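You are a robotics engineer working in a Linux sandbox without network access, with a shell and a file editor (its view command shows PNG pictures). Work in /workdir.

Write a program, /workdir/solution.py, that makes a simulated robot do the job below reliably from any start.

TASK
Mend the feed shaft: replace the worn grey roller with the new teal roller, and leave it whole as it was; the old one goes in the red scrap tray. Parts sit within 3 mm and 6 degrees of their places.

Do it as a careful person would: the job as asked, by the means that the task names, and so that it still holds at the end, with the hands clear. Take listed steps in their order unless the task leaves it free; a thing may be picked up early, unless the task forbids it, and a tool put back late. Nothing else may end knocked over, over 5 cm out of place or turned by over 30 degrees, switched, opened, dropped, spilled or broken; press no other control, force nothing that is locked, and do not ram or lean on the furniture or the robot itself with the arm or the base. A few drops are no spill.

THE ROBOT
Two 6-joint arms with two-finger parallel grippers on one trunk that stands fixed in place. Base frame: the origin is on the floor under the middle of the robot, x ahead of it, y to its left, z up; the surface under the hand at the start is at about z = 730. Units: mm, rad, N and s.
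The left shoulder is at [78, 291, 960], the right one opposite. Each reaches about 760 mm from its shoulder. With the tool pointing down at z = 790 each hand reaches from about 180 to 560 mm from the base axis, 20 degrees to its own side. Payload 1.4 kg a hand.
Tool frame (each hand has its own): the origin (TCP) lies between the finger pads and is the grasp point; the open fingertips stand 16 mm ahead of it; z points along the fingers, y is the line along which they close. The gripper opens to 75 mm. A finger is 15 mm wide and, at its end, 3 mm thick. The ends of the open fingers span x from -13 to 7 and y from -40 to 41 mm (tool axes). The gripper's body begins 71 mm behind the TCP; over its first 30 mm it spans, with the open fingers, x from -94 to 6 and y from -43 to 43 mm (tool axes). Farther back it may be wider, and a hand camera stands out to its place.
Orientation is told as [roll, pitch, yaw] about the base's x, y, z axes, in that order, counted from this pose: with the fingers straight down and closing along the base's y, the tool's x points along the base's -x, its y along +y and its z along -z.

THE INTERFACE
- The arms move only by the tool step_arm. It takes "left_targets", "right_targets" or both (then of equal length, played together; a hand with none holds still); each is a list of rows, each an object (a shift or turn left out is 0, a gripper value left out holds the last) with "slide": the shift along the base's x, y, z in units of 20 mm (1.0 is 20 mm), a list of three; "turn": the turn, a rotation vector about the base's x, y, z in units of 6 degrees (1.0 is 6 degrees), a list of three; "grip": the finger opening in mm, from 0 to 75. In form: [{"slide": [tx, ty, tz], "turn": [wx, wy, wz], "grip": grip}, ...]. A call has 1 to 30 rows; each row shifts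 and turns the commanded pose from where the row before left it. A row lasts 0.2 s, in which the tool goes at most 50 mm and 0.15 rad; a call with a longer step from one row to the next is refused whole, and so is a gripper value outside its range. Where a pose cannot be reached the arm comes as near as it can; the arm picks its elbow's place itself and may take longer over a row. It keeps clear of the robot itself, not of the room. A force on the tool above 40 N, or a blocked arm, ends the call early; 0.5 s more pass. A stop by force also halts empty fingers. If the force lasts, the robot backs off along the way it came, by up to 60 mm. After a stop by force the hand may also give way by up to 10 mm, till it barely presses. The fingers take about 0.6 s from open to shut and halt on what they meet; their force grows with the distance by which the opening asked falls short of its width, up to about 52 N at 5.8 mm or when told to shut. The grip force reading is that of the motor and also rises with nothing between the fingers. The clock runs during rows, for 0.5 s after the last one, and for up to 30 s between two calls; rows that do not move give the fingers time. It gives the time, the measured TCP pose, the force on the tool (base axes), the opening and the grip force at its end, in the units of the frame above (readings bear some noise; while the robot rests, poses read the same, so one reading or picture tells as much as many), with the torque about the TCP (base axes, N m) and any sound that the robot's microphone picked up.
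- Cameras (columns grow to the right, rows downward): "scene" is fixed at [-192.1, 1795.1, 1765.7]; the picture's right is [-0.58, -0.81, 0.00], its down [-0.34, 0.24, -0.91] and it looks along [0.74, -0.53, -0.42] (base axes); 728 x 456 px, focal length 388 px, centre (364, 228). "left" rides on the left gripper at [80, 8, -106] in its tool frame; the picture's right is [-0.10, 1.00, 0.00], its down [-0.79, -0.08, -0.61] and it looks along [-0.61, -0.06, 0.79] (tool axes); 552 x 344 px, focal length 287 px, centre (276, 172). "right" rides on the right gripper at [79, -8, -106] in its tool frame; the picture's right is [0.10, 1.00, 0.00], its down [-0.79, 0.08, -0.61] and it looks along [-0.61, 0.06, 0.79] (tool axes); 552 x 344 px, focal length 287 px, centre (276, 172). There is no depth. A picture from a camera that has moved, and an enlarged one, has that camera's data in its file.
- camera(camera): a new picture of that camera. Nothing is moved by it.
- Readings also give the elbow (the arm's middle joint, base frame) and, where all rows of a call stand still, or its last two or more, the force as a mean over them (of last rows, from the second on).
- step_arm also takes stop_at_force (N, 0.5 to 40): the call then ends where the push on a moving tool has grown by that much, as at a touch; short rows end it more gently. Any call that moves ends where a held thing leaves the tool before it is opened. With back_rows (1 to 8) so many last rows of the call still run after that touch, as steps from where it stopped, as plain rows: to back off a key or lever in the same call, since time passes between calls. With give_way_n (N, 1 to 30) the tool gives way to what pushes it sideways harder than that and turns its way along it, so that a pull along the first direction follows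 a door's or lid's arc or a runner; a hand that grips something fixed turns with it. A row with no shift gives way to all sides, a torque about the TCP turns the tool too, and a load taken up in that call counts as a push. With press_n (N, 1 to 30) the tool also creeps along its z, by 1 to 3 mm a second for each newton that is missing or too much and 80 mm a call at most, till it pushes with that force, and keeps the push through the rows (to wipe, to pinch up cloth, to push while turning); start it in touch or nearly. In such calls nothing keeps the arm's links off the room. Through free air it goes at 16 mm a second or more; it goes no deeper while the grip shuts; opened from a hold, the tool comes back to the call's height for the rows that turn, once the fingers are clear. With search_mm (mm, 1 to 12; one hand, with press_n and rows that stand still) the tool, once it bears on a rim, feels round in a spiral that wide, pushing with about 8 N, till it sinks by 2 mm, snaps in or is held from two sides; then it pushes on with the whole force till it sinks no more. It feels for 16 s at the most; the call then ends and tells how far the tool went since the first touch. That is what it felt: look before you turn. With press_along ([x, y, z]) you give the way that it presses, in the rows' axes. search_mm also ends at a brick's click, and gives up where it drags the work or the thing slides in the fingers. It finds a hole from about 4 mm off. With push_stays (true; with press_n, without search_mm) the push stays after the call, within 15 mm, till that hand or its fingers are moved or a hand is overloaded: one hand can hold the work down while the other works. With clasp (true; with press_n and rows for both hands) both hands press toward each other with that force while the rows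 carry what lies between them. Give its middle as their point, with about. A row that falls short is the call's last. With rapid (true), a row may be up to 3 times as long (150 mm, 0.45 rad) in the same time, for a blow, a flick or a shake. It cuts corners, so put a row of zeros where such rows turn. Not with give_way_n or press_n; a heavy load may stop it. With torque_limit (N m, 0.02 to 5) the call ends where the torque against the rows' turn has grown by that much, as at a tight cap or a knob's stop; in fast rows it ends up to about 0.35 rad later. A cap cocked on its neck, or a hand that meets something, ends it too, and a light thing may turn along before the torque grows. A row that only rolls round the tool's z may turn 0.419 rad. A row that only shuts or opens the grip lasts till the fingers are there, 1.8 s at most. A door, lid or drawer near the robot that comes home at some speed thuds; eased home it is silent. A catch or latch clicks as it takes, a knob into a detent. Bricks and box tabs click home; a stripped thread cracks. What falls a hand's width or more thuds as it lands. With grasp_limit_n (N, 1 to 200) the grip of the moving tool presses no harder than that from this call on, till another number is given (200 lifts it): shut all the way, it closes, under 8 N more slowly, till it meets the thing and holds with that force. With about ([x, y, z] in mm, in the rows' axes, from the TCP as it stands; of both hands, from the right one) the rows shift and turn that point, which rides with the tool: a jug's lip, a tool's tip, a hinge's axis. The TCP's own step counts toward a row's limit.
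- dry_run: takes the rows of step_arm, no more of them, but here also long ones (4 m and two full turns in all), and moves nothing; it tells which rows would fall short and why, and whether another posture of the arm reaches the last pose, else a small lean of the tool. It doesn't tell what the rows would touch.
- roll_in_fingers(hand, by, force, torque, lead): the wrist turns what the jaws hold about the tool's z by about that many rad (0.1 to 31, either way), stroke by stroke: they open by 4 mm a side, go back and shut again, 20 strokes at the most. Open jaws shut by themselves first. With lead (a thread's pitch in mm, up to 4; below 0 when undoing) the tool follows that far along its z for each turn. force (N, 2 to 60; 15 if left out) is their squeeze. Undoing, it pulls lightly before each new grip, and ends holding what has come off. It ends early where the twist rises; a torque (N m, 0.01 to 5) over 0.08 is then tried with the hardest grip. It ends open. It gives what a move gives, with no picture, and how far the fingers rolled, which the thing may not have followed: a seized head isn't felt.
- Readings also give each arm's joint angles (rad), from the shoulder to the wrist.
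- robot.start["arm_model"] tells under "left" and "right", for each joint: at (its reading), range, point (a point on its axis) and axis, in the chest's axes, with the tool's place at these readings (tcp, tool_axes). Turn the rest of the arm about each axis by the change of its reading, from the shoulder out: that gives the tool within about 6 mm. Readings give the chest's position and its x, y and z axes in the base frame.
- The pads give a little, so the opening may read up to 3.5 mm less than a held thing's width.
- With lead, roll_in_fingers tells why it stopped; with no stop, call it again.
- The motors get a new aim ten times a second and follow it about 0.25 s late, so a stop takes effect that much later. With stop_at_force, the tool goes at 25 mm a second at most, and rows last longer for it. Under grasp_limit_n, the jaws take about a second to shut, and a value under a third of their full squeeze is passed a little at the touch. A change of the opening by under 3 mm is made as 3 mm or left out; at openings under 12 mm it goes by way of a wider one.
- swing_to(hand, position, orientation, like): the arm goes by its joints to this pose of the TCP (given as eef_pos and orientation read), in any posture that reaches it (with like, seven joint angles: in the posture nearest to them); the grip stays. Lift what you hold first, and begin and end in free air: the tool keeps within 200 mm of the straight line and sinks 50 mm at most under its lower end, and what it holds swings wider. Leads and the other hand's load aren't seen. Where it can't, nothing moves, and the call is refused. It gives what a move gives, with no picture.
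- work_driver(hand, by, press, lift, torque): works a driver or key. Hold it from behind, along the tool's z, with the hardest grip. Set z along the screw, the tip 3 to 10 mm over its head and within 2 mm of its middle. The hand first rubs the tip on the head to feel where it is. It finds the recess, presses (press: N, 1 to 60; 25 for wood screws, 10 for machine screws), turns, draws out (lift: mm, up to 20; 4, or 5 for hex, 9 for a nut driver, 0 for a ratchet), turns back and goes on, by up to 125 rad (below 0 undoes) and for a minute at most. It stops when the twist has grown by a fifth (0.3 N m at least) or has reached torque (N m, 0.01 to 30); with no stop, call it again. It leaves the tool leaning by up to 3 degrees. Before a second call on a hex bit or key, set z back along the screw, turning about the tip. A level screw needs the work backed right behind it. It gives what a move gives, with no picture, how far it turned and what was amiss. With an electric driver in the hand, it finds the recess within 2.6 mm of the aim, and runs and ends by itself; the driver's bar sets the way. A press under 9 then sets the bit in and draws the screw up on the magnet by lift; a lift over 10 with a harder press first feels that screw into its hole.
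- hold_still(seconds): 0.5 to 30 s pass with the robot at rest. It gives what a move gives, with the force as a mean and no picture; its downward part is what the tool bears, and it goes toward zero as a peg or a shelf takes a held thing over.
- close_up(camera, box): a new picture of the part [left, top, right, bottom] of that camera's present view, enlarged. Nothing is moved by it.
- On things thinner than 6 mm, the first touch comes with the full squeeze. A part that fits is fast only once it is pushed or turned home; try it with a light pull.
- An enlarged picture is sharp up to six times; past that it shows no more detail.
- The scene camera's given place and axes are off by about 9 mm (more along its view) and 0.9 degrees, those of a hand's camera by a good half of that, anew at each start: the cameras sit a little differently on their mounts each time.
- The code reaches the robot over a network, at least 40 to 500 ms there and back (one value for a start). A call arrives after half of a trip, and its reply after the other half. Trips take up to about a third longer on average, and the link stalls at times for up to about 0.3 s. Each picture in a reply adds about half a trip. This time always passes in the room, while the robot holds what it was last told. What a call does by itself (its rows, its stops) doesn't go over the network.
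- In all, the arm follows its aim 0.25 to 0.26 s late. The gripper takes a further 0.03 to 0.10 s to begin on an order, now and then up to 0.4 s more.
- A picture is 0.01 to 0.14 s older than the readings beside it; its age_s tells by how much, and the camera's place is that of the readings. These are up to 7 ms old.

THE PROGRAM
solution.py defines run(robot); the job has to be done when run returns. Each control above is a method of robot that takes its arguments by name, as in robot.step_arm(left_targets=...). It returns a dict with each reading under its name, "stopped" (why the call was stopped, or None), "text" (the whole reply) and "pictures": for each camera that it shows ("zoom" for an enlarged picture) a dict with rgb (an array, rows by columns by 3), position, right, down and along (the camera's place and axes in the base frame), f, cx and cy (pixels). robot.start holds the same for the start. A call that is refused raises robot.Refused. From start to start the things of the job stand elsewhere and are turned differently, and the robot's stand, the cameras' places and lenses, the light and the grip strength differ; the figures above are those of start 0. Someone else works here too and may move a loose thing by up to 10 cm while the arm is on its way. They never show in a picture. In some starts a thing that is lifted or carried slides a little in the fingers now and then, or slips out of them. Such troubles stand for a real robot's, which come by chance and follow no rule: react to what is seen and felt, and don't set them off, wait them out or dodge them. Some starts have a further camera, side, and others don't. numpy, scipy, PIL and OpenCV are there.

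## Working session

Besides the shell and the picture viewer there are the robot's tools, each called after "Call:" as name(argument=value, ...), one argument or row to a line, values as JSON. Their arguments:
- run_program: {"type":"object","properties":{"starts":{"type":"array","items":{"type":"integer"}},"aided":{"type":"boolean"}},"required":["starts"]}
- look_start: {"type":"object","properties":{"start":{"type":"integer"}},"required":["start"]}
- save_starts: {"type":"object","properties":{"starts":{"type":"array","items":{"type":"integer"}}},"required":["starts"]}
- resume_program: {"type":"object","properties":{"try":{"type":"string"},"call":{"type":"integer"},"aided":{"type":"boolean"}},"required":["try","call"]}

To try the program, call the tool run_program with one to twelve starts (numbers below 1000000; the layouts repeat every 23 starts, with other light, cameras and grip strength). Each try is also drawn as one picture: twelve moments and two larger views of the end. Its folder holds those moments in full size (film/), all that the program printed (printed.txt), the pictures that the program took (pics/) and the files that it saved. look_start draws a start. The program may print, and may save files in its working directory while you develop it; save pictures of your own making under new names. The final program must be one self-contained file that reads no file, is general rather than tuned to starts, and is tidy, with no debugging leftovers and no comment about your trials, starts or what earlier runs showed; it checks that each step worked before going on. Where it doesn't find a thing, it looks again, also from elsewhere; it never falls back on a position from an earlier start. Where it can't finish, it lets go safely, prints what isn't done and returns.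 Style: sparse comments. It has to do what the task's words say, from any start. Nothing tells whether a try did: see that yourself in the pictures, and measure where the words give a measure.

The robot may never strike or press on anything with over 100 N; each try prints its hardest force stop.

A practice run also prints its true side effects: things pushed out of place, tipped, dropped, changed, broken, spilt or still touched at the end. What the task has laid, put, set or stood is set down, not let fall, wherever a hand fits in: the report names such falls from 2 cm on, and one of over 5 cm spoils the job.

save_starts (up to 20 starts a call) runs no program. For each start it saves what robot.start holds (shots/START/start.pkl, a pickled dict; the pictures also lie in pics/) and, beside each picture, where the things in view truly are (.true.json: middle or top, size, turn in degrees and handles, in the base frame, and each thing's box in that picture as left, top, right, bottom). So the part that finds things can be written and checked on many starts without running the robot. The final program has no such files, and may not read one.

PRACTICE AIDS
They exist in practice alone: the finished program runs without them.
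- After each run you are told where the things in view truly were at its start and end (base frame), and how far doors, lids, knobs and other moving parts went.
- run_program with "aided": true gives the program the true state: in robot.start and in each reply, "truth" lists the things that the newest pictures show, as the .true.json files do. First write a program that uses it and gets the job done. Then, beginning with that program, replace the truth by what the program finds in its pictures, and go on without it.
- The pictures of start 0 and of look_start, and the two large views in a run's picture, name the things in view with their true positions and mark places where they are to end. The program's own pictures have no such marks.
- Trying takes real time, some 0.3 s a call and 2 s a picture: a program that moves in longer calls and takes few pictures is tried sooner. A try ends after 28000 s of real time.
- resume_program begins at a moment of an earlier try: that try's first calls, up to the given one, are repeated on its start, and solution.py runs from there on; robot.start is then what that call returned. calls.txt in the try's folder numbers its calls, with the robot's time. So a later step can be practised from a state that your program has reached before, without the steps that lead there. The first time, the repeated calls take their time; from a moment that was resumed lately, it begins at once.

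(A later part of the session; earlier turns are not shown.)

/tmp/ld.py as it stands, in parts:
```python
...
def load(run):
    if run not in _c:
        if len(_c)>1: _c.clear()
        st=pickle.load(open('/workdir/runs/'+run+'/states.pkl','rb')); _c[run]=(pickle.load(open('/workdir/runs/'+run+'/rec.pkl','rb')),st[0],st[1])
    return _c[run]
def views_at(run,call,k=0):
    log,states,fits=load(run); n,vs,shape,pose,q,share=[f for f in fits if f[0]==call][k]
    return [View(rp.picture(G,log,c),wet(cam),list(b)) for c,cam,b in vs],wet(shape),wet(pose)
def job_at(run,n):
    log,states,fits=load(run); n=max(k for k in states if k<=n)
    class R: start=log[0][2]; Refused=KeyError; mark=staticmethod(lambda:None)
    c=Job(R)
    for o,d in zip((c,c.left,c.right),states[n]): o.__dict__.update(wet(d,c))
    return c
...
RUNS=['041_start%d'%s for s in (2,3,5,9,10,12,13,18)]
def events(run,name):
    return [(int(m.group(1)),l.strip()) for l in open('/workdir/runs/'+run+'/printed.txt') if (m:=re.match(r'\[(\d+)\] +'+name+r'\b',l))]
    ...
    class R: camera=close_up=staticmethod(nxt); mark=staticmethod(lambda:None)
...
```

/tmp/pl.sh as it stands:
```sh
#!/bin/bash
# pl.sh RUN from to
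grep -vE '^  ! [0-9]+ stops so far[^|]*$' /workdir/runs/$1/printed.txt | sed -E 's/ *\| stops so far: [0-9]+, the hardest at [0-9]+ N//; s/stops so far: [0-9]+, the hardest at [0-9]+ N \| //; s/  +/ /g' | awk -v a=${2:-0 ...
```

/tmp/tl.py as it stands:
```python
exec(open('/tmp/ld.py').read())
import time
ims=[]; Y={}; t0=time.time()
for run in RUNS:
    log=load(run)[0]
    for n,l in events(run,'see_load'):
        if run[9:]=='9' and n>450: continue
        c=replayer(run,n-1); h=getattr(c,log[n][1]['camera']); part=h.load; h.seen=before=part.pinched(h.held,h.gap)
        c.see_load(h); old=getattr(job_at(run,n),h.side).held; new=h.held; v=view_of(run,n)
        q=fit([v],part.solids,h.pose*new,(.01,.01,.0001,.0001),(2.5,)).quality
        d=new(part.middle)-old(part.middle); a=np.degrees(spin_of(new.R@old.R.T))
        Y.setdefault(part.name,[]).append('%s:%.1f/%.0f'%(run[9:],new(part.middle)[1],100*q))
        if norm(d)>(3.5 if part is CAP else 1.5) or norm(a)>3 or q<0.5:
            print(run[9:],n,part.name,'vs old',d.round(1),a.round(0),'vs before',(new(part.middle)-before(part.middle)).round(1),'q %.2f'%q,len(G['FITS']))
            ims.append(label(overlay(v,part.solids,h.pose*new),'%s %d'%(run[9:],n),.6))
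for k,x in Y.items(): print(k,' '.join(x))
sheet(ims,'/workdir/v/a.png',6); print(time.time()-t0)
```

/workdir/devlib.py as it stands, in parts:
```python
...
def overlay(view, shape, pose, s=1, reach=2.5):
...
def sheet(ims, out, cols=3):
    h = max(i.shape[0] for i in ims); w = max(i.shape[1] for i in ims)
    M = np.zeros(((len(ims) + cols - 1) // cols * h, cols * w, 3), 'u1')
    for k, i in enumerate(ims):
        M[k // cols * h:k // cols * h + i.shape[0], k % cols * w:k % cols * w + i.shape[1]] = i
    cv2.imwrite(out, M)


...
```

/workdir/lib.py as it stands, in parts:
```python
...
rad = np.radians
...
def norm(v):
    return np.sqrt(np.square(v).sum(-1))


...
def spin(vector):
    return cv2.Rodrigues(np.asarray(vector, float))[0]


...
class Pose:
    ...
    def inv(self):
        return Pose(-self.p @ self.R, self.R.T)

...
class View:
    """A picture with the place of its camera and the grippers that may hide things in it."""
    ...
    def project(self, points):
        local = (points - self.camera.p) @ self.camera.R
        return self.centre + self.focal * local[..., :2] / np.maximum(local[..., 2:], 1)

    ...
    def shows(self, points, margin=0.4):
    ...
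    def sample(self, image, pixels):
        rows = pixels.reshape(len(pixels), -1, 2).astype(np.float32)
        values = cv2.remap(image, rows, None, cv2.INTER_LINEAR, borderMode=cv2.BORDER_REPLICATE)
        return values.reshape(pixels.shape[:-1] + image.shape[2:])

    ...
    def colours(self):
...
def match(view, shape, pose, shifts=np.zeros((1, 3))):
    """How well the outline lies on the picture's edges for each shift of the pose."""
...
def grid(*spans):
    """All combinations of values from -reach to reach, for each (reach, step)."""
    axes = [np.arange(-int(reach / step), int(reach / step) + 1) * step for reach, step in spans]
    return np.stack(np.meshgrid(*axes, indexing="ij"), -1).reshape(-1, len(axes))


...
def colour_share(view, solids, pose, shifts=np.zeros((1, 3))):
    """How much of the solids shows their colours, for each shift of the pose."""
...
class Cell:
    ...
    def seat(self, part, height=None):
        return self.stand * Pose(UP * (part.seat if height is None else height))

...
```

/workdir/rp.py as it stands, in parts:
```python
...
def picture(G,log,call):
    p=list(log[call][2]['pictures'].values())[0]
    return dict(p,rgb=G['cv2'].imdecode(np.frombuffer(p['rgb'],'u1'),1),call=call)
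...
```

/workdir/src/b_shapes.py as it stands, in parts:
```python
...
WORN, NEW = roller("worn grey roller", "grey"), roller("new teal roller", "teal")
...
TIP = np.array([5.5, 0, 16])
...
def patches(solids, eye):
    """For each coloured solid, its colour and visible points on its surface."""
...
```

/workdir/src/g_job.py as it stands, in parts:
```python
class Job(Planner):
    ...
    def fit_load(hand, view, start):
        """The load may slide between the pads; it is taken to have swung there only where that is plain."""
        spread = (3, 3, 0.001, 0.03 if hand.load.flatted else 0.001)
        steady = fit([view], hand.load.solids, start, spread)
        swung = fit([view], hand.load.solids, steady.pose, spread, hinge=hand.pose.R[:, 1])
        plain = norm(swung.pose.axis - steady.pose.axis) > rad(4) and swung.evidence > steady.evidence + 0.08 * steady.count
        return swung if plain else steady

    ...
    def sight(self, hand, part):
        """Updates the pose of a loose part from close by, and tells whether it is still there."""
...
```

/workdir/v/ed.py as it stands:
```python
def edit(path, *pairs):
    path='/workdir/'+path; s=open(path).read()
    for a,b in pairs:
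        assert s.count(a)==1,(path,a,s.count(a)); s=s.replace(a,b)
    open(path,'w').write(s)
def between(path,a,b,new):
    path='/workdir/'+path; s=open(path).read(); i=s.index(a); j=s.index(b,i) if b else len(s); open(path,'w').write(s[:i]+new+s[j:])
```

View /workdir/v/a.png

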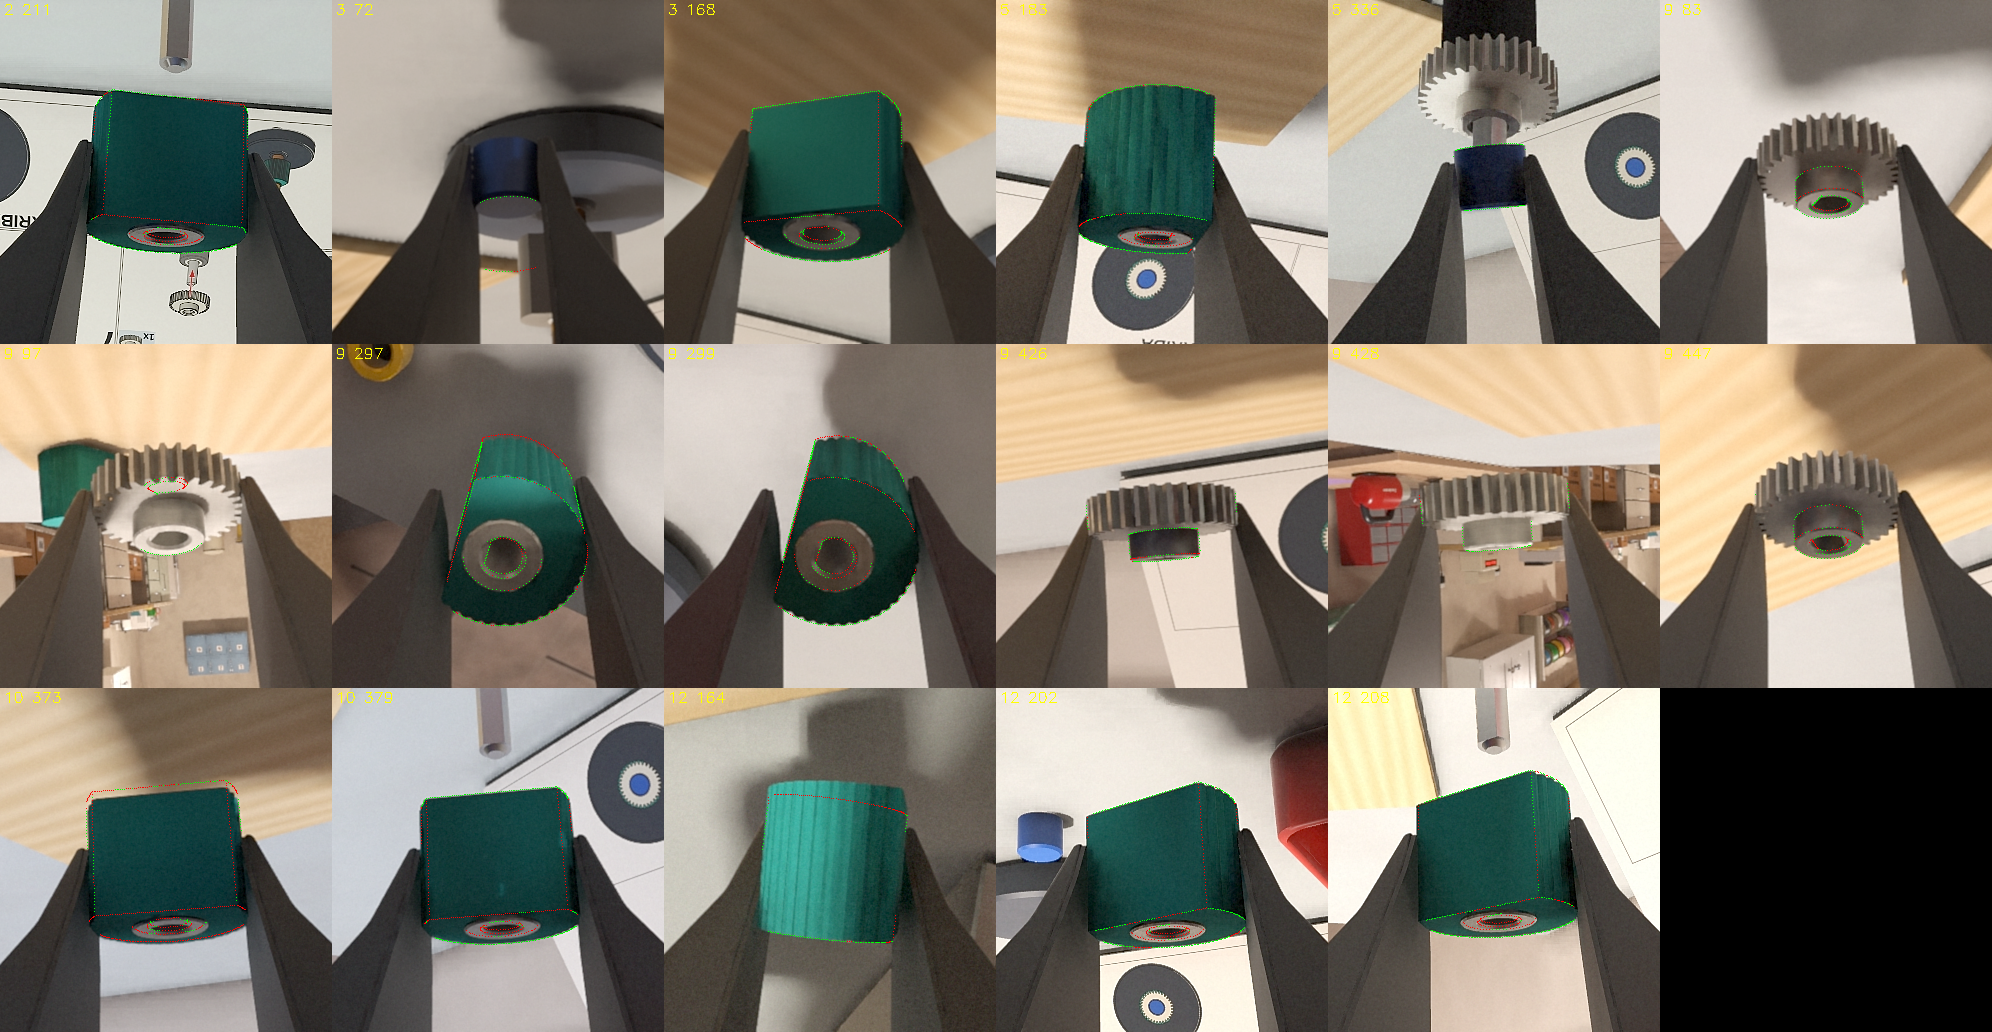

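```bash
cd /workdir && python3 - <<'E'
import sys; sys.path.insert(0,'/tmp')
from ed import *
between('src/g_job.py','        tries = []\n','    def sight(','''        best, most = tool * hand.seen, 0
        for turn, reach in [(0, 5)] + [(turn, 20) for turn in range(-40, 41, 8)]:
            pose = tool * Pose(TIP / 2, spin([0, rad(turn), 0])) * Pose(-TIP / 2) * hand.seen
            shifts = grid((reach, 0.7), (0.7, 0.7), (reach, 0.7)) @ tool.R.T
            found = self.fit_load(hand, view, pose + shifts[match(view, part.solids, pose, shifts).argmax()])
            moved = norm(found.pose(part.middle) - tool(hand.seen(part.middle)))
            evidence = found.evidence - found.count * (0.1 + moved / 100 + abs(turn) / 300)
            if evidence > most and (moved < 6 or colour_share(view, part.solids, found.pose)[0] > 0.5):
                best, most = found.pose, evidence
                if reach == 5 and found.quality > 0.55:
                    break
        hand.seen = hand.held = tool.inv * best

''')
E
./build.sh >/dev/null; python3 /tmp/tl.py | grep "vs old"; cat > /tmp/tc.py <<'E'
exec(open('/tmp/ld.py').read())
data={}
for run in RUNS:
    log,states,fits=load(run); seen=set()
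    for n,vs,shape,pose,q,share in fits:
        if q<0.53 or len(vs)!=1 or vs[0][0] in seen: continue
        seen.add(vs[0][0]); shape=wet(shape); pose=wet(pose); v=View(rp.picture(G,log,vs[0][0]),wet(vs[0][1]),vs[0][2])
        hsv=cv2.cvtColor(v.smooth,cv2.COLOR_RGB2HSV); br=np.percentile(hsv[...,2],85)
        for col,P in patches(shape,pose.inv(v.camera.p)):
            P=pose(P); P=P[v.shows(P)]
            if len(P)>2: data.setdefault((col,run[9:]),[]).append(np.r_[np.median(v.sample(hsv,v.project(P)),0),br,v.sample(v.colours[col],v.project(P)).mean(),n])
pickle.dump(data,open('/tmp/col.pkl','wb'))
for k in sorted(data):
    d=np.array(data[k]); p=np.percentile(d,[2,50,98],axis=0)
    print(k,len(d),'H',p[:,0].round(0),'S',p[:,1].round(2),'V',p[:,2].round(0),'br',p[1,3].round(0),'fail %.2f'%np.mean(d[:,4]<.5))
E
python3 /tmp/tc.py
```

```text
2 211 new teal roller vs old [ 0. -0. -0.] [ 0. -0.  0.] vs before [ 0.1 -0.2  0.2] q 0.50 24
3 72 cap vs old [0.  0.8 0. ] [ 0. -0. -0.] vs before [0. 0. 0.] q 0.00 24
3 168 new teal roller vs old [ 0.6 -0.2 -1.3] [-0.  2. -1.] vs before [-0.3  0.2 -0.9] q 0.62 24
5 183 new teal roller vs old [-0.7  0.2  1.6] [ 0. -0.  0.] vs before [-1.9  0.4  1.6] q 0.64 2
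5 336 cap vs old [ 3.7  0.3 -5.5] [ 0.  4. -0.] vs before [-2.7 -0.1  1.7] q 1.00 2
9 83 gear vs old [ 3.3 -0.1 -3.7] [ -0. -40.   0.] vs before [-2.1 -0.1  1.4] q 0.67 2
9 97 gear vs old [ 1.6 -0.2 -1.1] [-0. 10.  0.] vs before [ 1.1 -0.1 -0.8] q 0.61 2
9 297 new teal roller vs old [-2.8 -0.7  0.3] [ 6. -8. -2.] vs before [-2.8 -1.6  0.3] q 0.62 24
9 299 new teal roller vs old [-3.4  0.7  1. ] [ 5. -8. -1.] vs before [-3.4 -0.2  1. ] q 0.54 24
9 426 gear vs old [-0.2  0.  -0.2] [ 0. -8. -0.] vs before [-1.1  0.3 -3.3] q 0.78 2
9 428 gear vs old [ 1.1 -0.  -1.7] [ 0.  0. -0.] vs before [ 1.  -0.8 -1.8] q 0.96 2
9 447 gear vs old [ 2.1 -0.1 -2.1] [ -0. -40.   0.] vs before [-1.6  0.2  0.4] q 0.64 2
10 373 new teal roller vs old [-2.5 -0.3  1.8] [-0.  0. -0.] vs before [-2.5 -0.1  1.8] q 0.44 24
10 379 new teal roller vs old [-2.8 -0.6  2.1] [-0. -0.  0.] vs before [-2.8 -0.3  2.1] q 0.47 24
12 164 new teal roller vs old [-11.8  -2.    9.6] [ 0. -7.  3.] vs before [-2.6 -1.3 -0.4] q 0.48 24
12 202 new teal roller vs old [-0.9 -0.1  1.9] [-0.  0. -0.] vs before [-3.2 -0.7  0.8] q 0.58 2
12 208 new teal roller vs old [-0.9  0.   1.9] [-0. -0. -0.] vs before [-1.2 -0.2  2.3] q 0.64 2
('black', '10') 40 H [116. 269. 322.] S [0.07 0.15 0.25] V [ 4. 10. 28.] br 193.0 fail 0.00
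('black', '12') 35 H [15. 28. 43.] S [0.19 0.24 0.36] V [ 7. 15. 29.] br 232.0 fail 0.00
('black', '13') 66 H [ 21.  99. 237.] S [0.1  0.15 0.21] V [ 6. 11. 20.] br 185.0 fail 0.00
('black', '18') 14 H [ 39.  81. 304.] S [0.05 0.1  0.2 ] V [ 8. 12. 25.] br 229.0 fail 0.00
('black', '2') 39 H [ 19.  33. 242.] S [0.07 0.17 0.22] V [ 7. 12. 19.] br 207.0 fail 0.00
('black', '3') 39 H [17. 23. 29.] S [0.2  0.31 0.41] V [ 4.  9. 26.] br 194.0 fail 0.00
('black', '5') 72 H [ 21.  88. 278.] S [0.08 0.16 0.29] V [ 6. 10. 32.] br 204.0 fail 0.00
('black', '9') 54 H [ 15.  23. 201.] S [0.17 0.27 0.35] V [ 8. 18. 25.] br 210.0 fail 0.00
('blue', '10') 22 H [223. 225. 232.] S [0.45 0.69 0.74] V [ 41.  97. 147.] br 192.0 fail 0.05
('blue', '12') 21 H [221. 224. 232.] S [0.4  0.59 0.71] V [ 45.  92. 134.] br 232.0 fail 0.05
('blue', '13') 50 H [223. 224. 227.] S [0.34 0.62 0.72] V [ 42.  79. 134.] br 191.0 fail 0.06
('blue', '18') 12 H [221. 222. 228.] S [0.43 0.67 0.73] V [ 55. 141. 164.] br 224.0 fail 0.00
('blue', '2') 21 H [221. 223. 226.] S [0.42 0.63 0.74] V [ 52.  98. 129.] br 210.0 fail 0.00
('blue', '3') 21 H [107. 225. 238.] S [0.22 0.6  0.7 ] V [ 33.  66. 122.] br 190.0 fail 0.05
('blue', '5') 40 H [222. 225. 232.] S [0.35 0.61 0.74] V [ 25.  79. 150.] br 203.0 fail 0.05
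('blue', '9') 14 H [223. 225. 231.] S [0.46 0.61 0.7 ] V [ 51.  84. 138.] br 205.0 fail 0.00
('dark', '10') 60 H [221. 226. 256.] S [0.12 0.19 0.23] V [23. 42. 67.] br 191.0 fail 0.00
('dark', '12') 38 H [ 40. 217. 262.] S [0.04 0.06 0.08] V [18. 43. 60.] br 207.0 fail 0.00
('dark', '13') 65 H [210. 216. 228.] S [0.05 0.13 0.23] V [ 22.  42. 103.] br 184.0 fail 0.00
('dark', '18') 22 H [202. 213. 222.] S [0.06 0.13 0.21] V [22. 54. 85.] br 216.0 fail 0.00
('dark', '2') 45 H [202. 212. 228.] S [0.03 0.1  0.19] V [29. 42. 66.] br 206.0 fail 0.00
('dark', '3') 45 H [ 22. 232. 286.] S [0.03 0.05 0.11] V [19. 38. 49.] br 195.0 fail 0.00
('dark', '5') 65 H [178. 221. 246.] S [0.06 0.11 0.15] V [24. 48. 81.] br 203.0 fail 0.00
('dark', '9') 59 H [ 21. 247. 303.] S [0.04 0.06 0.09] V [ 29.  44. 113.] br 211.0 fail 0.00
('grey', '10') 47 H [  7.  30. 344.] S [0.05 0.13 0.24] V [ 34.  55. 159.] br 193.0 fail 0.00
('grey', '12') 46 H [18. 34. 41.] S [0.18 0.25 0.34] V [ 40.  69. 157.] br 230.0 fail 0.00
('grey', '13') 75 H [25. 35. 56.] S [0.06 0.19 0.23] V [ 40.  64. 137.] br 187.0 fail 0.00
('grey', '18') 29 H [22. 37. 63.] S [0.09 0.15 0.28] V [ 34.  59. 168.] br 220.0 fail 0.00
('grey', '2') 47 H [28. 36. 60.] S [0.08 0.21 0.26] V [ 40.  71. 128.] br 208.0 fail 0.00
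('grey', '3') 46 H [19. 30. 36.] S [0.22 0.3  0.4 ] V [ 32.  51. 151.] br 188.0 fail 0.02
('grey', '5') 82 H [23. 35. 44.] S [0.13 0.18 0.29] V [ 36.  68. 192.] br 204.0 fail 0.00
('grey', '9') 58 H [ 20.  29. 263.] S [0.05 0.26 0.34] V [ 34.  73. 222.] br 209.0 fail 0.02
('teal', '10') 69 H [169. 177. 182.] S [0.76 0.81 0.89] V [18. 37. 85.] br 198.0 fail 0.00
('teal', '12') 40 H [165. 170. 173.] S [0.77 0.81 0.86] V [24. 56. 78.] br 207.0 fail 0.00
('teal', '13') 63 H [167. 173. 177.] S [0.76 0.81 0.88] V [27. 46. 92.] br 187.0 fail 0.02
('teal', '18') 9 H [ 23. 166. 169.] S [0.06 0.75 0.79] V [ 56.  79. 107.] br 226.0 fail 0.33
('teal', '2') 44 H [166. 171. 177.] S [0.77 0.82 0.86] V [39. 55. 72.] br 208.0 fail 0.00
('teal', '3') 48 H [161. 170. 170.] S [0.75 0.83 0.86] V [24. 38. 76.] br 201.0 fail 0.00
('teal', '5') 69 H [168. 175. 177.] S [0.78 0.81 0.86] V [34. 61. 96.] br 206.0 fail 0.00
('teal', '9') 45 H [154. 169. 175.] S [0.69 0.79 0.84] V [21. 43. 67.] br 213.0 fail 0.00
('yellow', '10') 47 H [32. 38. 45.] S [0.7  0.81 0.88] V [ 53.  74. 175.] br 194.0 fail 0.00
('yellow', '12') 42 H [33. 36. 44.] S [0.76 0.83 0.9 ] V [ 63.  89. 170.] br 231.0 fail 0.00
('yellow', '13') 73 H [35. 40. 51.] S [0.71 0.83 0.92] V [ 44.  60. 138.] br 186.0 fail 0.00
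('yellow', '18') 19 H [34. 37. 43.] S [0.77 0.83 0.88] V [ 59.  88. 170.] br 220.0 fail 0.00
('yellow', '2') 67 H [34. 39. 45.] S [0.64 0.83 0.94] V [ 33.  78. 236.] br 206.0 fail 0.01
('yellow', '3') 52 H [32. 35. 46.] S [0.79 0.84 0.88] V [ 42.  71. 161.] br 195.0 fail 0.00
('yellow', '5') 79 H [35. 40. 45.] S [0.72 0.81 0.88] V [ 51.  69. 196.] br 205.0 fail 0.00
('yellow', '9') 56 H [32. 35. 40.] S [0.75 0.87 0.94] V [ 58.  80. 169.] br 211.0 fail 0.02
```

```bash
cd /workdir && /tmp/pl.sh 041_start10 165 225 | cut -c1-170; cat > /tmp/t.py <<'E'
exec(open('/tmp/ld.py').read())
ims=[]
for run,n in (('041_start10',events('041_start10','sight False')[0][0]),('041_start10',events('041_start10','sight False')[3][0]),('041_start13',208)):
    vs,shape,pose=views_at(run,n,-1); v=vs[0]; hsv=cv2.cvtColor(v.smooth,cv2.COLOR_RGB2HSV); im=overlay(v,shape,pose)
    for col,P in patches(shape,pose.inv(v.camera.p)):
        P=pose(P); P=P[v.shows(P)]; print(n,ps(pose),v.sample(hsv,v.project(P)).round(1).tolist(), v.sample(v.colours[col],v.project(P)))
        for u in v.project(P): cv2.circle(im,tuple(map(int,u)),3,(255,0,255))
    ims.append(im)
c=job_at('041_start13',208); print(ps(c.stand),ps(c.seat(NEW)))
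sheet(ims,'/workdir/v/a.png',3)
E
python3 /tmp/t.py
```

```text
[166] sight True <[ 519.9 -224.5 734.7] tilt [0.1 0.3] yaw -119> q [0.53] F [-0. -0. 2.] gap 55.8
[170] close_on q [] F [-3. -1. 3.] gap 34.8
[172] see_load <[ 8.6 -1.1 22. ] tilt [-33.3 5.7] z-0.81 yaw 171> q [0.65 0.64] F [ 1. 0. -2.] gap 34.8
[172] set_down R <[ 471.2 -143.5 739. ] tilt [0.1 0.1] yaw 161>
[174] see_load <[ 8.8 -1.6 21.6] tilt [-33.3 5.8] z-0.81 yaw 171> q [0.29 0.31 0.35] F [-0. -0. 1.] gap 34.8
 ! 176 stopped in row 11 []
[176] touch_down -2.3 q [] F [-1. 1. 1.] gap 34.8
[179] sight True <[ 470.3 -141.8 737.2] tilt [0.2 0.2] yaw 163> q [0.52] F [ 0. -0. -1.] gap 54.9
[179] pick L teal G(yaw -180 pitch 36)
 ! 182 left hand out of reach, approached as far as the arm can: row 15 (row 15: the arm can't take that pose from this posture; short by 6.0 mm and 0.0 rad) 
[184] sight False None q [0.57] F [-1. 1. 2.] gap 54.9
Setback: the new teal roller isn't where it was
[184] recover
[193] seated False q [0.11]
[193] find_stand <[541.4 97.4 731.5] tilt [0.1 0.1] yaw 136> [489.67 245.59 734. ] 0 q [0.98 0.97 0.11]
[193] find teal
[198] inspect True <[ 467.8 -143.4 737.8] tilt [-0. 0.1] yaw 162> q [0.2 0.33 0.23]
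[198] pick L teal G(yaw -180 pitch 36)
[202] sight False None q [0.54] F [-1. 3. 1.] gap 55.8
Setback: the new teal roller isn't where it was
[202] recover
[211] seated False q [0.12]
[211] find_stand <[540.2 95.9 730. ] tilt [0.2 0.1] yaw 136> [489.67 245.59 734. ] 0 q [0.99 0.99 0.12]
[211] find teal
[216] inspect True <[ 468.2 -143.1 737.6] tilt [-0.1 0.2] yaw 162> q [0.3 0.21 0.24]
[216] pick L teal G(yaw -180 pitch 36)
[220] sight False None q [0.59] F [ 0. -0. 1.] gap 55.8
Setback: the new teal roller isn't where it was
[220] recover
184 [ 475.7 -141.1  743.7] tilt [0.1 0.1] yaw 162 [[182.5, 0.800000011920929, 15.800000190734863], [182.10000610351562, 0.800000011920929, 15.0], [186.89999389648438, 0.8999999761581421, 17.100000381469727], [176.60000610351562, 0.800000011920929, 23.399999618530273], [180.89999389648438, 0.8999999761581421, 22.899999618530273], [183.3000030517578, 0.8999999761581421, 22.200000762939453]] [0 0 0 1 1 1]
238 [ 476.7 -140.7  744.1] tilt [-0.   0.1] yaw 162 [[177.1999969482422, 0.8999999761581421, 13.300000190734863], [181.10000610351562, 0.8999999761581421, 14.0], [185.5, 0.8999999761581421, 14.199999809265137], [178.39999389648438, 0.800000011920929, 23.700000762939453], [177.0, 0.8999999761581421, 23.200000762939453], [183.10000610351562, 0.8999999761581421, 23.700000762939453]] [0 0 0 1 1 1]
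208 [436.4  52.1 761.8] tilt [-0.5 -0. ] yaw -99 [[170.89999389648438, 0.8999999761581421, 21.700000762939453], [165.8000030517578, 0.800000011920929, 6.099999904632568], [177.0, 0.800000011920929, 17.600000381469727], [170.1999969482422, 0.8999999761581421, 17.899999618530273], [172.0, 0.8999999761581421, 14.300000190734863], [176.3000030517578, 0.8999999761581421, 15.0], [168.6999969482422, 0.5, 100.30000305175781], [165.0, 0.4000000059604645, 92.0], [167.60000610351562, 0.4000000059604645, 111.9000015258789]] [1 0 0 0 0 0 1 1 1]
[436.4  52.  731.9] tilt [-0.5  0. ] yaw -100 [436.1  52.  761.9] tilt [-0.5  0. ] yaw -100
```

View /workdir/v/a.png

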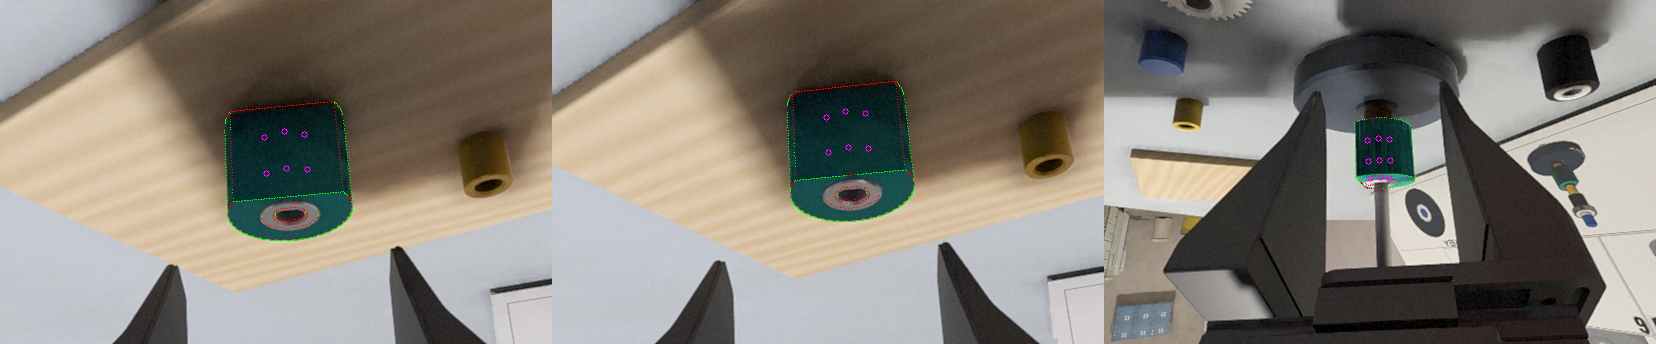

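```bash
cd /workdir; wc src/*; cat build.sh; cat src/a_base.py src/b_shapes.py
```

```text
  161   665  5370 src/a_base.py
  218  1458 10507 src/b_shapes.py
  380  2506 20131 src/c_sight.py
  223  1236 11075 src/d_hand.py
  216  1271 11020 src/e_cell.py
  227  1731 13243 src/f_plan.py
  361  1704 15993 src/g_job.py
 1786 10571 87339 total
#!/bin/bash
# usage: build.sh [extra files appended]
cd /workdir
python3 - "$@" <<'PY'
import sys,glob
parts=[open(f).read().strip('\n') for f in sorted(glob.glob('src/*.py'))]
open('lib.py','w').write('\n\n\n'.join(parts)+'\n')
open('solution.py','w').write('\n\n\n'.join(parts+[open(f).read().strip('\n') for f in sys.argv[1:]])+'\n')
PY
python3 -c "import solution"
"""Replace the worn roller of the feed shaft and put the shaft together again.

World frame: the robot's base frame, with each arm's joint errors calibrated out by sight.
A part's frame has its origin at the middle of its lower end, z along its axis and x toward its flat.
"""
from collections import namedtuple
from copy import copy
from dataclasses import dataclass
from functools import cached_property, lru_cache, partial
from itertools import combinations, islice, product

import cv2
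import numpy as np
from scipy.optimize import least_squares
from scipy.spatial import ConvexHull, KDTree
from scipy.spatial.transform import Rotation

TABLE = 730.0
UP = np.array([0.0, 0.0, 1.0])
CAMERA, WRIST = np.array([80, 0, -106]), np.array([0, 0, -210])  # in tool axes
JOINTS = [0, 1, 3, 4, 5, 6]
JOINT_STIFFNESS = np.array([300, 300, 300, 22, 22, 22.0])  # N m / rad
rad = np.radians


class Trouble(Exception):
    pass


def norm(v):
    return np.sqrt(np.square(v).sum(-1))


def unit(v):
    return v / np.maximum(norm(v), 1e-9)[..., None]


def wrap(angle):
    return (angle + np.pi) % (2 * np.pi) - np.pi


def heading(angle):
    return np.array([np.cos(angle), np.sin(angle), 0.0])


def bearing(v):
    return np.arctan2(v[1], v[0])


def spin(vector):
    return cv2.Rodrigues(np.asarray(vector, float))[0]


def spin_of(matrix):
    return Rotation.from_matrix(matrix).as_rotvec()


def swing(a, b):
    """The smallest rotation that takes direction a to direction b."""
    axis = np.cross(a, b)
    return spin(unit(axis) * np.arctan2(norm(axis), a @ b))


def attitude(yaw, pitch, roll=0.0):
    """Tool axes with the fingers leaning from straight down toward yaw, then rolled about themselves."""
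    return spin(UP * yaw) @ spin([0, -pitch, 0]) @ np.diag([-1.0, 1, -1]) @ spin(UP * roll)


class Pose:
    def __init__(self, p=(0, 0, 0), R=np.eye(3)):
        self.p, self.R = np.array(p, float), np.array(R, float)

    def __call__(self, points):
        return np.asarray(points, float) @ self.R.T + self.p

    def __mul__(self, other):
        return Pose(self(other.p), self.R @ other.R)

    def __add__(self, shift):
        return Pose(self.p + shift, self.R)

    def __sub__(self, shift):
        return Pose(self.p - shift, self.R)

    @property
    def inv(self):
        return Pose(-self.p @ self.R, self.R.T)

    @property
    def axis(self):
        return self.R[:, 2]

    @property
    def yaw(self):
        return bearing(swing(self.axis, UP) @ self.R[:, 0])

    def nudged(self, x):
        """Shifted by x[:3] and turned by x[3:], both in its own axes."""
        return self * Pose(x[:3], spin(x[3:]))

    def toward(self, other, share):
        return Pose(self.p + share * (other.p - self.p), spin(share * spin_of(other.R @ self.R.T)) @ self.R)


def alike(a, b, distance, angle):
    return norm(a.p - b.p) < distance and np.trace(a.R.T @ b.R) > 1 + 2 * np.cos(angle)


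def upright(p, yaw=0.0):
    return Pose(p, spin(UP * yaw))


class Arm:
    def __init__(self, model, chest):
        self.at = np.array(model["at"])[JOINTS]
        self.low, self.high = np.array(model["range"])[JOINTS].T
        self.points = chest(model["point"])[JOINTS]
        self.axes = unit(np.array(model["axis"])[JOINTS] @ chest.R.T)
        self.tool = chest * Pose(model["tcp"], Rotation.from_matrix(np.array(model["tool_axes"]).T).as_matrix())
        self.missed = []

    def forward(self, q):
        """The tool's pose and its Jacobian."""
        link, points, axes = Pose(), [], []
        for point, axis, angle in zip(self.points, self.axes, q - self.at):
            points.append(link(point))
            axes.append(link.R @ axis)
            turn = spin(axis * angle)
            link = link * Pose(point - turn @ point, turn)
        tool = link * self.tool
        return tool, np.hstack([np.cross(axes, tool.p - points), axes]).T

    def inverse(self, goal):
        """Joint angles for a pose, and by how much they miss it."""
        q = self.at.copy()
        q[0] += self.axes[0][2] * wrap(bearing(goal.p - self.points[0]) - bearing(self.points[3] - self.points[0]))
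        q[3:] = 0.7, np.pi / 2, 0
        weight = np.array([1, 1, 1, 200, 200, 200])
        for _ in range(30):
            tool, jacobian = self.forward(q)
            miss = weight * np.r_[goal.p - tool.p, spin_of(goal.R @ tool.R.T)]
            if norm(miss) < 0.02:
                break
            jacobian = jacobian * weight[:, None]
            step = np.linalg.solve(jacobian.T @ jacobian + 20 * np.eye(6), jacobian.T @ miss)
            q = np.clip(q + step * min(1, 0.5 / np.abs(step).max()), self.low, self.high)
        return q, norm(miss)

    def meets_body(self, goal, margin=0):
        camera, wrist = goal([CAMERA, WRIST])
        return (camera[0] < 205 + margin and camera[2] < 900 + margin or goal.p[0] < 230 + margin and goal.p[2] < 870
                or norm((camera - self.points[0])[:2]) < 115 + margin and camera[2] < 1020 or wrist[0] < 110 + margin)

    def reaches(self, goal, margin=0.1):
        if (self.meets_body(goal, 200 * margin) or norm((goal(WRIST) - self.points[0])[:2]) > 530
                or any(alike(goal, pose, 40, 0.25) for pose in self.missed)):
            return False
        q, miss = self.inverse(goal)
        return miss < 1 and min((q - self.low).min(), (self.high - q).min()) > margin


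# edges names the outlines to rely on: s sides, b bottom, t top, n near rim of an end, c corners of the flat, o a bore's mouth
Solid = namedtuple("Solid", "radius low high edges colour bevels flat", defaults=(None, (0, 0), np.inf))
ROUND_BORE, KEYED_BORE = Solid(4.3, 0, 0, "o"), Solid(4.3, 0, 0, "o", flat=3.3)


@dataclass(eq=False)
class Part:
    name: str
    solids: list
    seat: float  # height of its lower end above the table when on the shaft
    hold: float  # height of the fingertips on it
    pitch: float = rad(30)
    reversible: bool = True

    def __post_init__(self):
        self.body = self.solids[0]
        self.colour = next(solid.colour for solid in self.solids if solid.colour)
        self.length = max(solid.high for solid in self.solids)
        self.middle = UP * self.length / 2
        self.flatted = self.body.flat < self.body.radius
        self.keyed = any(solid.flat < solid.radius for solid in self.solids)

    @cached_property
    def corners(self):
        return np.vstack([section(solid)[0][::5] + z * UP for solid in self.solids for z in (solid.low, solid.high)])

    def resting(self, point, axes):
        """Its pose when it touches a level surface with its middle above a point of it."""
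        return Pose(point - np.r_[(axes @ self.middle)[:2], (self.corners @ axes[2]).min()], axes)

    def foot(self, pose):
        """The point below its middle, level with its lowest corner."""
        return np.r_[pose(self.middle)[:2], pose(self.corners)[:, 2].min()]

    def pinched(self, held, gap):
        """Its pose in the tool's frame once the pads have squared and centred it."""
        across = held.R[1]
        by_flat = self.flatted and gap < self.body.radius + self.body.flat + 1
        square = across * ([0, 0, 1] if abs(across[2]) > 0.7 else [1, 0, 0] if by_flat else [1, 1, 0])
        held = Pose(held(self.middle), held.R @ swing(unit(square), across)) * Pose(-self.middle)
        extent = held(self.corners)[:, 1]
        return held - np.array([0, extent.max() + extent.min(), 0]) / 2

    def rests(self):
        """The ways in which it can be turned when it lies still."""
        turns = [spin(UP * yaw) for yaw in rad(np.arange(0, 360, 15))]
        ends = [np.eye(3)] + [spin([np.pi, 0, 0])] * (not self.reversible)
        sides = [spin([0, -np.pi / 2, 0])] + [spin([0, np.pi / 2, 0])] * self.flatted
        return (turns if self.flatted else ends) + [turn @ side for side in sides for turn in turns]


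def bored(solids, bore):
    return solids + [bore, bore._replace(low=solids[-1].high, high=solids[-1].high)]


def roller(name, colour):
    solids = [Solid(18, 0.5, 29.5, "sbtnc", colour, flat=10), Solid(8.4, 29.5, 30, "t", None, (0, 0.4))]
    return Part(name, bored(solids, KEYED_BORE), 30, 11, rad(36))


WORN, NEW = roller("worn grey roller", "grey"), roller("new teal roller", "teal")
SPACER = Part("spacer", bored([Solid(7.5, 0, 16, "sbt", "yellow", (0.3, 0.5))], ROUND_BORE), 60, 4)
FEED = Part("feed roller", bored([Solid(12, 0.7, 25.3, "sbt", "black", (0.9, 0.9)),
                                  Solid(8, 25.3, 26, "tn", None, (0, 0.4))], ROUND_BORE), 76, 8)
GEAR = Part("gear", bored([Solid(16.9, 0, 8, "s"), Solid(8, 8, 14, "sbtn", "grey", (0, 0.4))], KEYED_BORE),
            102, 2, reversible=False)
CAP = Part("cap", [Solid(8.5, 0, 14, "sbt", "blue", (0.3, 1.2)), ROUND_BORE], 117, 3, reversible=False)
MENDED = [NEW, SPACER, FEED, GEAR, CAP]

BOARD, BASE_TOP, SHAFT_TOP = 9.0, 18.0, 124.0
STAND = [Solid(45, 2, BASE_TOP, "st", "dark", (0, 2.5)), Solid(11, BASE_TOP, 20, ""), Solid(7.5, 20, 30, "")]

# a finger's corners as (x, thickness, z) in tool axes
FINGER_EDGES = [[(5.3, 0, 16), (-5.4, 0, 16), (-19.5, 0, -0.6), (-34.3, 0, -26.2)],
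                [(5.3, 0, 16), (5.7, 2.66, 16), (5.85, 7.57, -11.5), (5.8, 19.1, -38.6)]]
FINGER_BLOCKS = [[(6, 3, 16), (-6, 3, 16), (-20, 5, 0), (6, 8, -12), (-38, 14, -27), (6, 15, -27)],
                 [(-38, 14, -27), (6, 15, -27), (-95, 20, -49), (6, 38, -52), (-95, 38, -60)]]
TIP = np.array([5.5, 0, 16])
CAMERA_BLOCK = [(x, y, z) for x, z in ((0, -100), (0, -130), (96, -88), (96, -124)) for y in (-24, 24)]
PALM = [(x, y, z) for x in (-95, 8) for y in (-45, 45) for z in (-100, -61)]


def assembly(parts):
    """The stand with these parts on its shaft."""
    solids = [s._replace(low=s.low + part.seat, high=s.high + part.seat)
              for part in parts for s in part.solids if s.edges != "o"]
    bare = solids[-1].high if solids else STAND[-1].high
    return STAND + solids + [Solid(4, bare, SHAFT_TOP - 1.5, "st", flat=3)] * (bare < SHAFT_TOP)


def unkeyed(solids):
    """The same solids without the outlines that depend on their turn."""
    return [solid._replace(edges="") if solid.flat < solid.radius else solid for solid in solids]


@lru_cache(None)
def section(solid):
    """Points round a solid's cross-section and the outward normals there."""
    corner = np.arccos(min(solid.flat / solid.radius, 1))
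    angle = np.linspace(corner, 2 * np.pi - corner, 180)
    normals = np.c_[np.cos(angle), np.sin(angle), 0 * angle]
    rim = solid.radius * normals
    if corner:
        rim = np.vstack([rim, np.linspace(rim[-1], rim[0], 70)])
        normals = np.vstack([normals, np.tile([1.0, 0, 0], (70, 1))])
    return rim, normals


def solid_edges(solid, eye, step):
    rim, normals = section(solid)
    along = normals[:, [1, 0, 2]] * [-1, 1, 0]
    ahead = ((eye - rim) * normals).sum(1)
    facing = ahead > 0
    turning = facing != np.roll(facing, 1)
    usable = np.arange(len(rim)) % max(1, round(step * 29 / solid.radius)) == 0
    if solid.edges == "o":
        out = UP if solid.high else -UP
        above = eye @ out - solid.high
        usable &= above > 0.2 * norm(eye)
        key = norm(rim) < solid.radius - 0.01
        mouth, sunk = usable & ~key, usable & (key | (above > ahead))
        points = np.vstack([(rim + 0.7 * normals)[mouth], (rim - 0.7 * out)[sunk]]) + solid.high * UP
        return points, np.vstack([along[mouth], along[sunk]])
    usable[(np.flatnonzero(turning)[:, None] + np.arange(-4, 4)) % len(rim)] = False
    lines = turning & ("s" in solid.edges)
    if "c" in solid.edges:
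        lines[[0, 180]] |= facing[[0, 180]]
    low, high = solid.low + solid.bevels[0] + 0.7, solid.high - solid.bevels[1] - 0.7
    points = [(rim[lines, None] + np.arange(low, high, step)[:, None] * UP).reshape(-1, 3)]
    tangents = [np.tile(UP, (len(points[0]), 1))]
    for mark, height, sign, bevel in zip("bt", (solid.low, solid.high), (-1, 1), solid.bevels):
        above = sign * (eye[2] - height)
        keep = usable & (mark in solid.edges) & ((facing != (above > 0)) | (above > 0) & ("n" in solid.edges))
        inner = ((ahead + above > 0) != (above > 0))[:, None]
        points.append((rim + height * UP - bevel * np.where(inner, normals, sign * UP))[keep])
        tangents.append(along[keep])
    return np.vstack(points), np.vstack(tangents)


def in_sight(points, eye, solid, solids):
    """Which points of one solid the others leave visible."""
    others = [other[:3] for other in solids if other is not solid and "o" not in (solid.edges, other.edges)]
    radius, low, high = np.reshape(others, (-1, 3)).T[..., None]
    way = eye - points
    ends = (np.array([low + 0.3, high - 0.3]) - points[:, 2]) / (way[:, 2] + 1e-9)
    first, last = np.maximum(ends.min(0), 0), ends.max(0)
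    nearest = -(points * way)[:, :2].sum(1) / (way[:, :2] ** 2).sum(1)
    at = points[:, :2] + np.clip(nearest, first, np.maximum(first, last))[..., None] * way[:, :2]
    return ~((last > first) & (norm(at) < radius + 0.5)).any(0)


def outline(solids, eye, step):
    """Points on the visible edges of stacked cylinders, and the tangents there."""
    points, tangents = [np.zeros((0, 3))], [np.zeros((0, 3))]
    for solid in solids:
        if solid.edges:
            marks, along = solid_edges(solid, eye, step)
            seen = in_sight(marks, eye, solid, solids)
            points.append(marks[seen])
            tangents.append(along[seen])
    return np.vstack(points), np.vstack(tangents)


def patches(solids, eye):
    """For each coloured solid, its colour and visible points on its surface."""
    for solid in solids:
        if solid.colour:
            radius = min(solid.radius, solid.flat)
            ring = radius * np.array([heading(bearing(eye) + a) for a in (-0.6, 0, 0.6, -1.6, 1.6)])
            points = np.vstack([ring[:3] + UP * (solid.low + k * (solid.high - solid.low)) for k in (0.3, 0.7)]
                               + [0.85 * ring + UP * solid.high])
            points = points[in_sight(points, eye, solid, solids)]
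            if len(points):
                yield solid.colour, points


def finger_outline(gap, eye, step):
    points, tangents = [], []
    for side in (-1, 1):
        for corners in FINGER_EDGES[int(side * eye[1] > gap / 2 - 8):]:
            corners = (np.array(corners) + [0, gap / 2, 0]) * [1, side, 1]
            for a, b in zip(corners, corners[1:]):
                share = np.linspace(0.15, 0.85, 2 + int(norm(b - a) / 3))[:, None]
                points.append(a + share * (b - a))
                tangents.append(unit(b - a) + 0 * share)
    return np.vstack(points), np.vstack(tangents)


def gripper_corners(gap):
    blocks = [np.array(CAMERA_BLOCK), np.array(PALM) * [1, 1 + gap / 112, 1]]
    for block in map(np.array, FINGER_BLOCKS):
        block = np.vstack([block, block * [1, 0, 1]]) + [0, gap / 2, 0]
        blocks += [block, block * [1, -1, 1]]
    return blocks


def gripper_blocks(pose, gap):
    """The gripper as convex blocks, its camera first, each given by its bounding planes."""
    return [ConvexHull(pose(block)).equations for block in gripper_corners(gap)]


@lru_cache(None)
def gripper_points(gap):
    points = [a + share * (b - a) for block in gripper_corners(gap) for a, b in combinations(block, 2)
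              for share in np.linspace(0, 1, 2 + int(norm(b - a) / 15))]
    return np.array(points)


def tip_at(point, yaw, pitch):
    """The tool pose that puts the lowest corners of the fingers on either side of a point."""
    axes = attitude(yaw, pitch)
    return Pose(point - axes @ TIP, axes)


def looking_at(point, distance, yaw, pitch, ahead):
    """The tool pose whose camera has a point at that distance, and at an angle ahead of where the fingers point."""
    axes = attitude(yaw, pitch)
    return Pose(point - distance * attitude(yaw, pitch + ahead)[:, 2] - axes @ CAMERA, axes)
```

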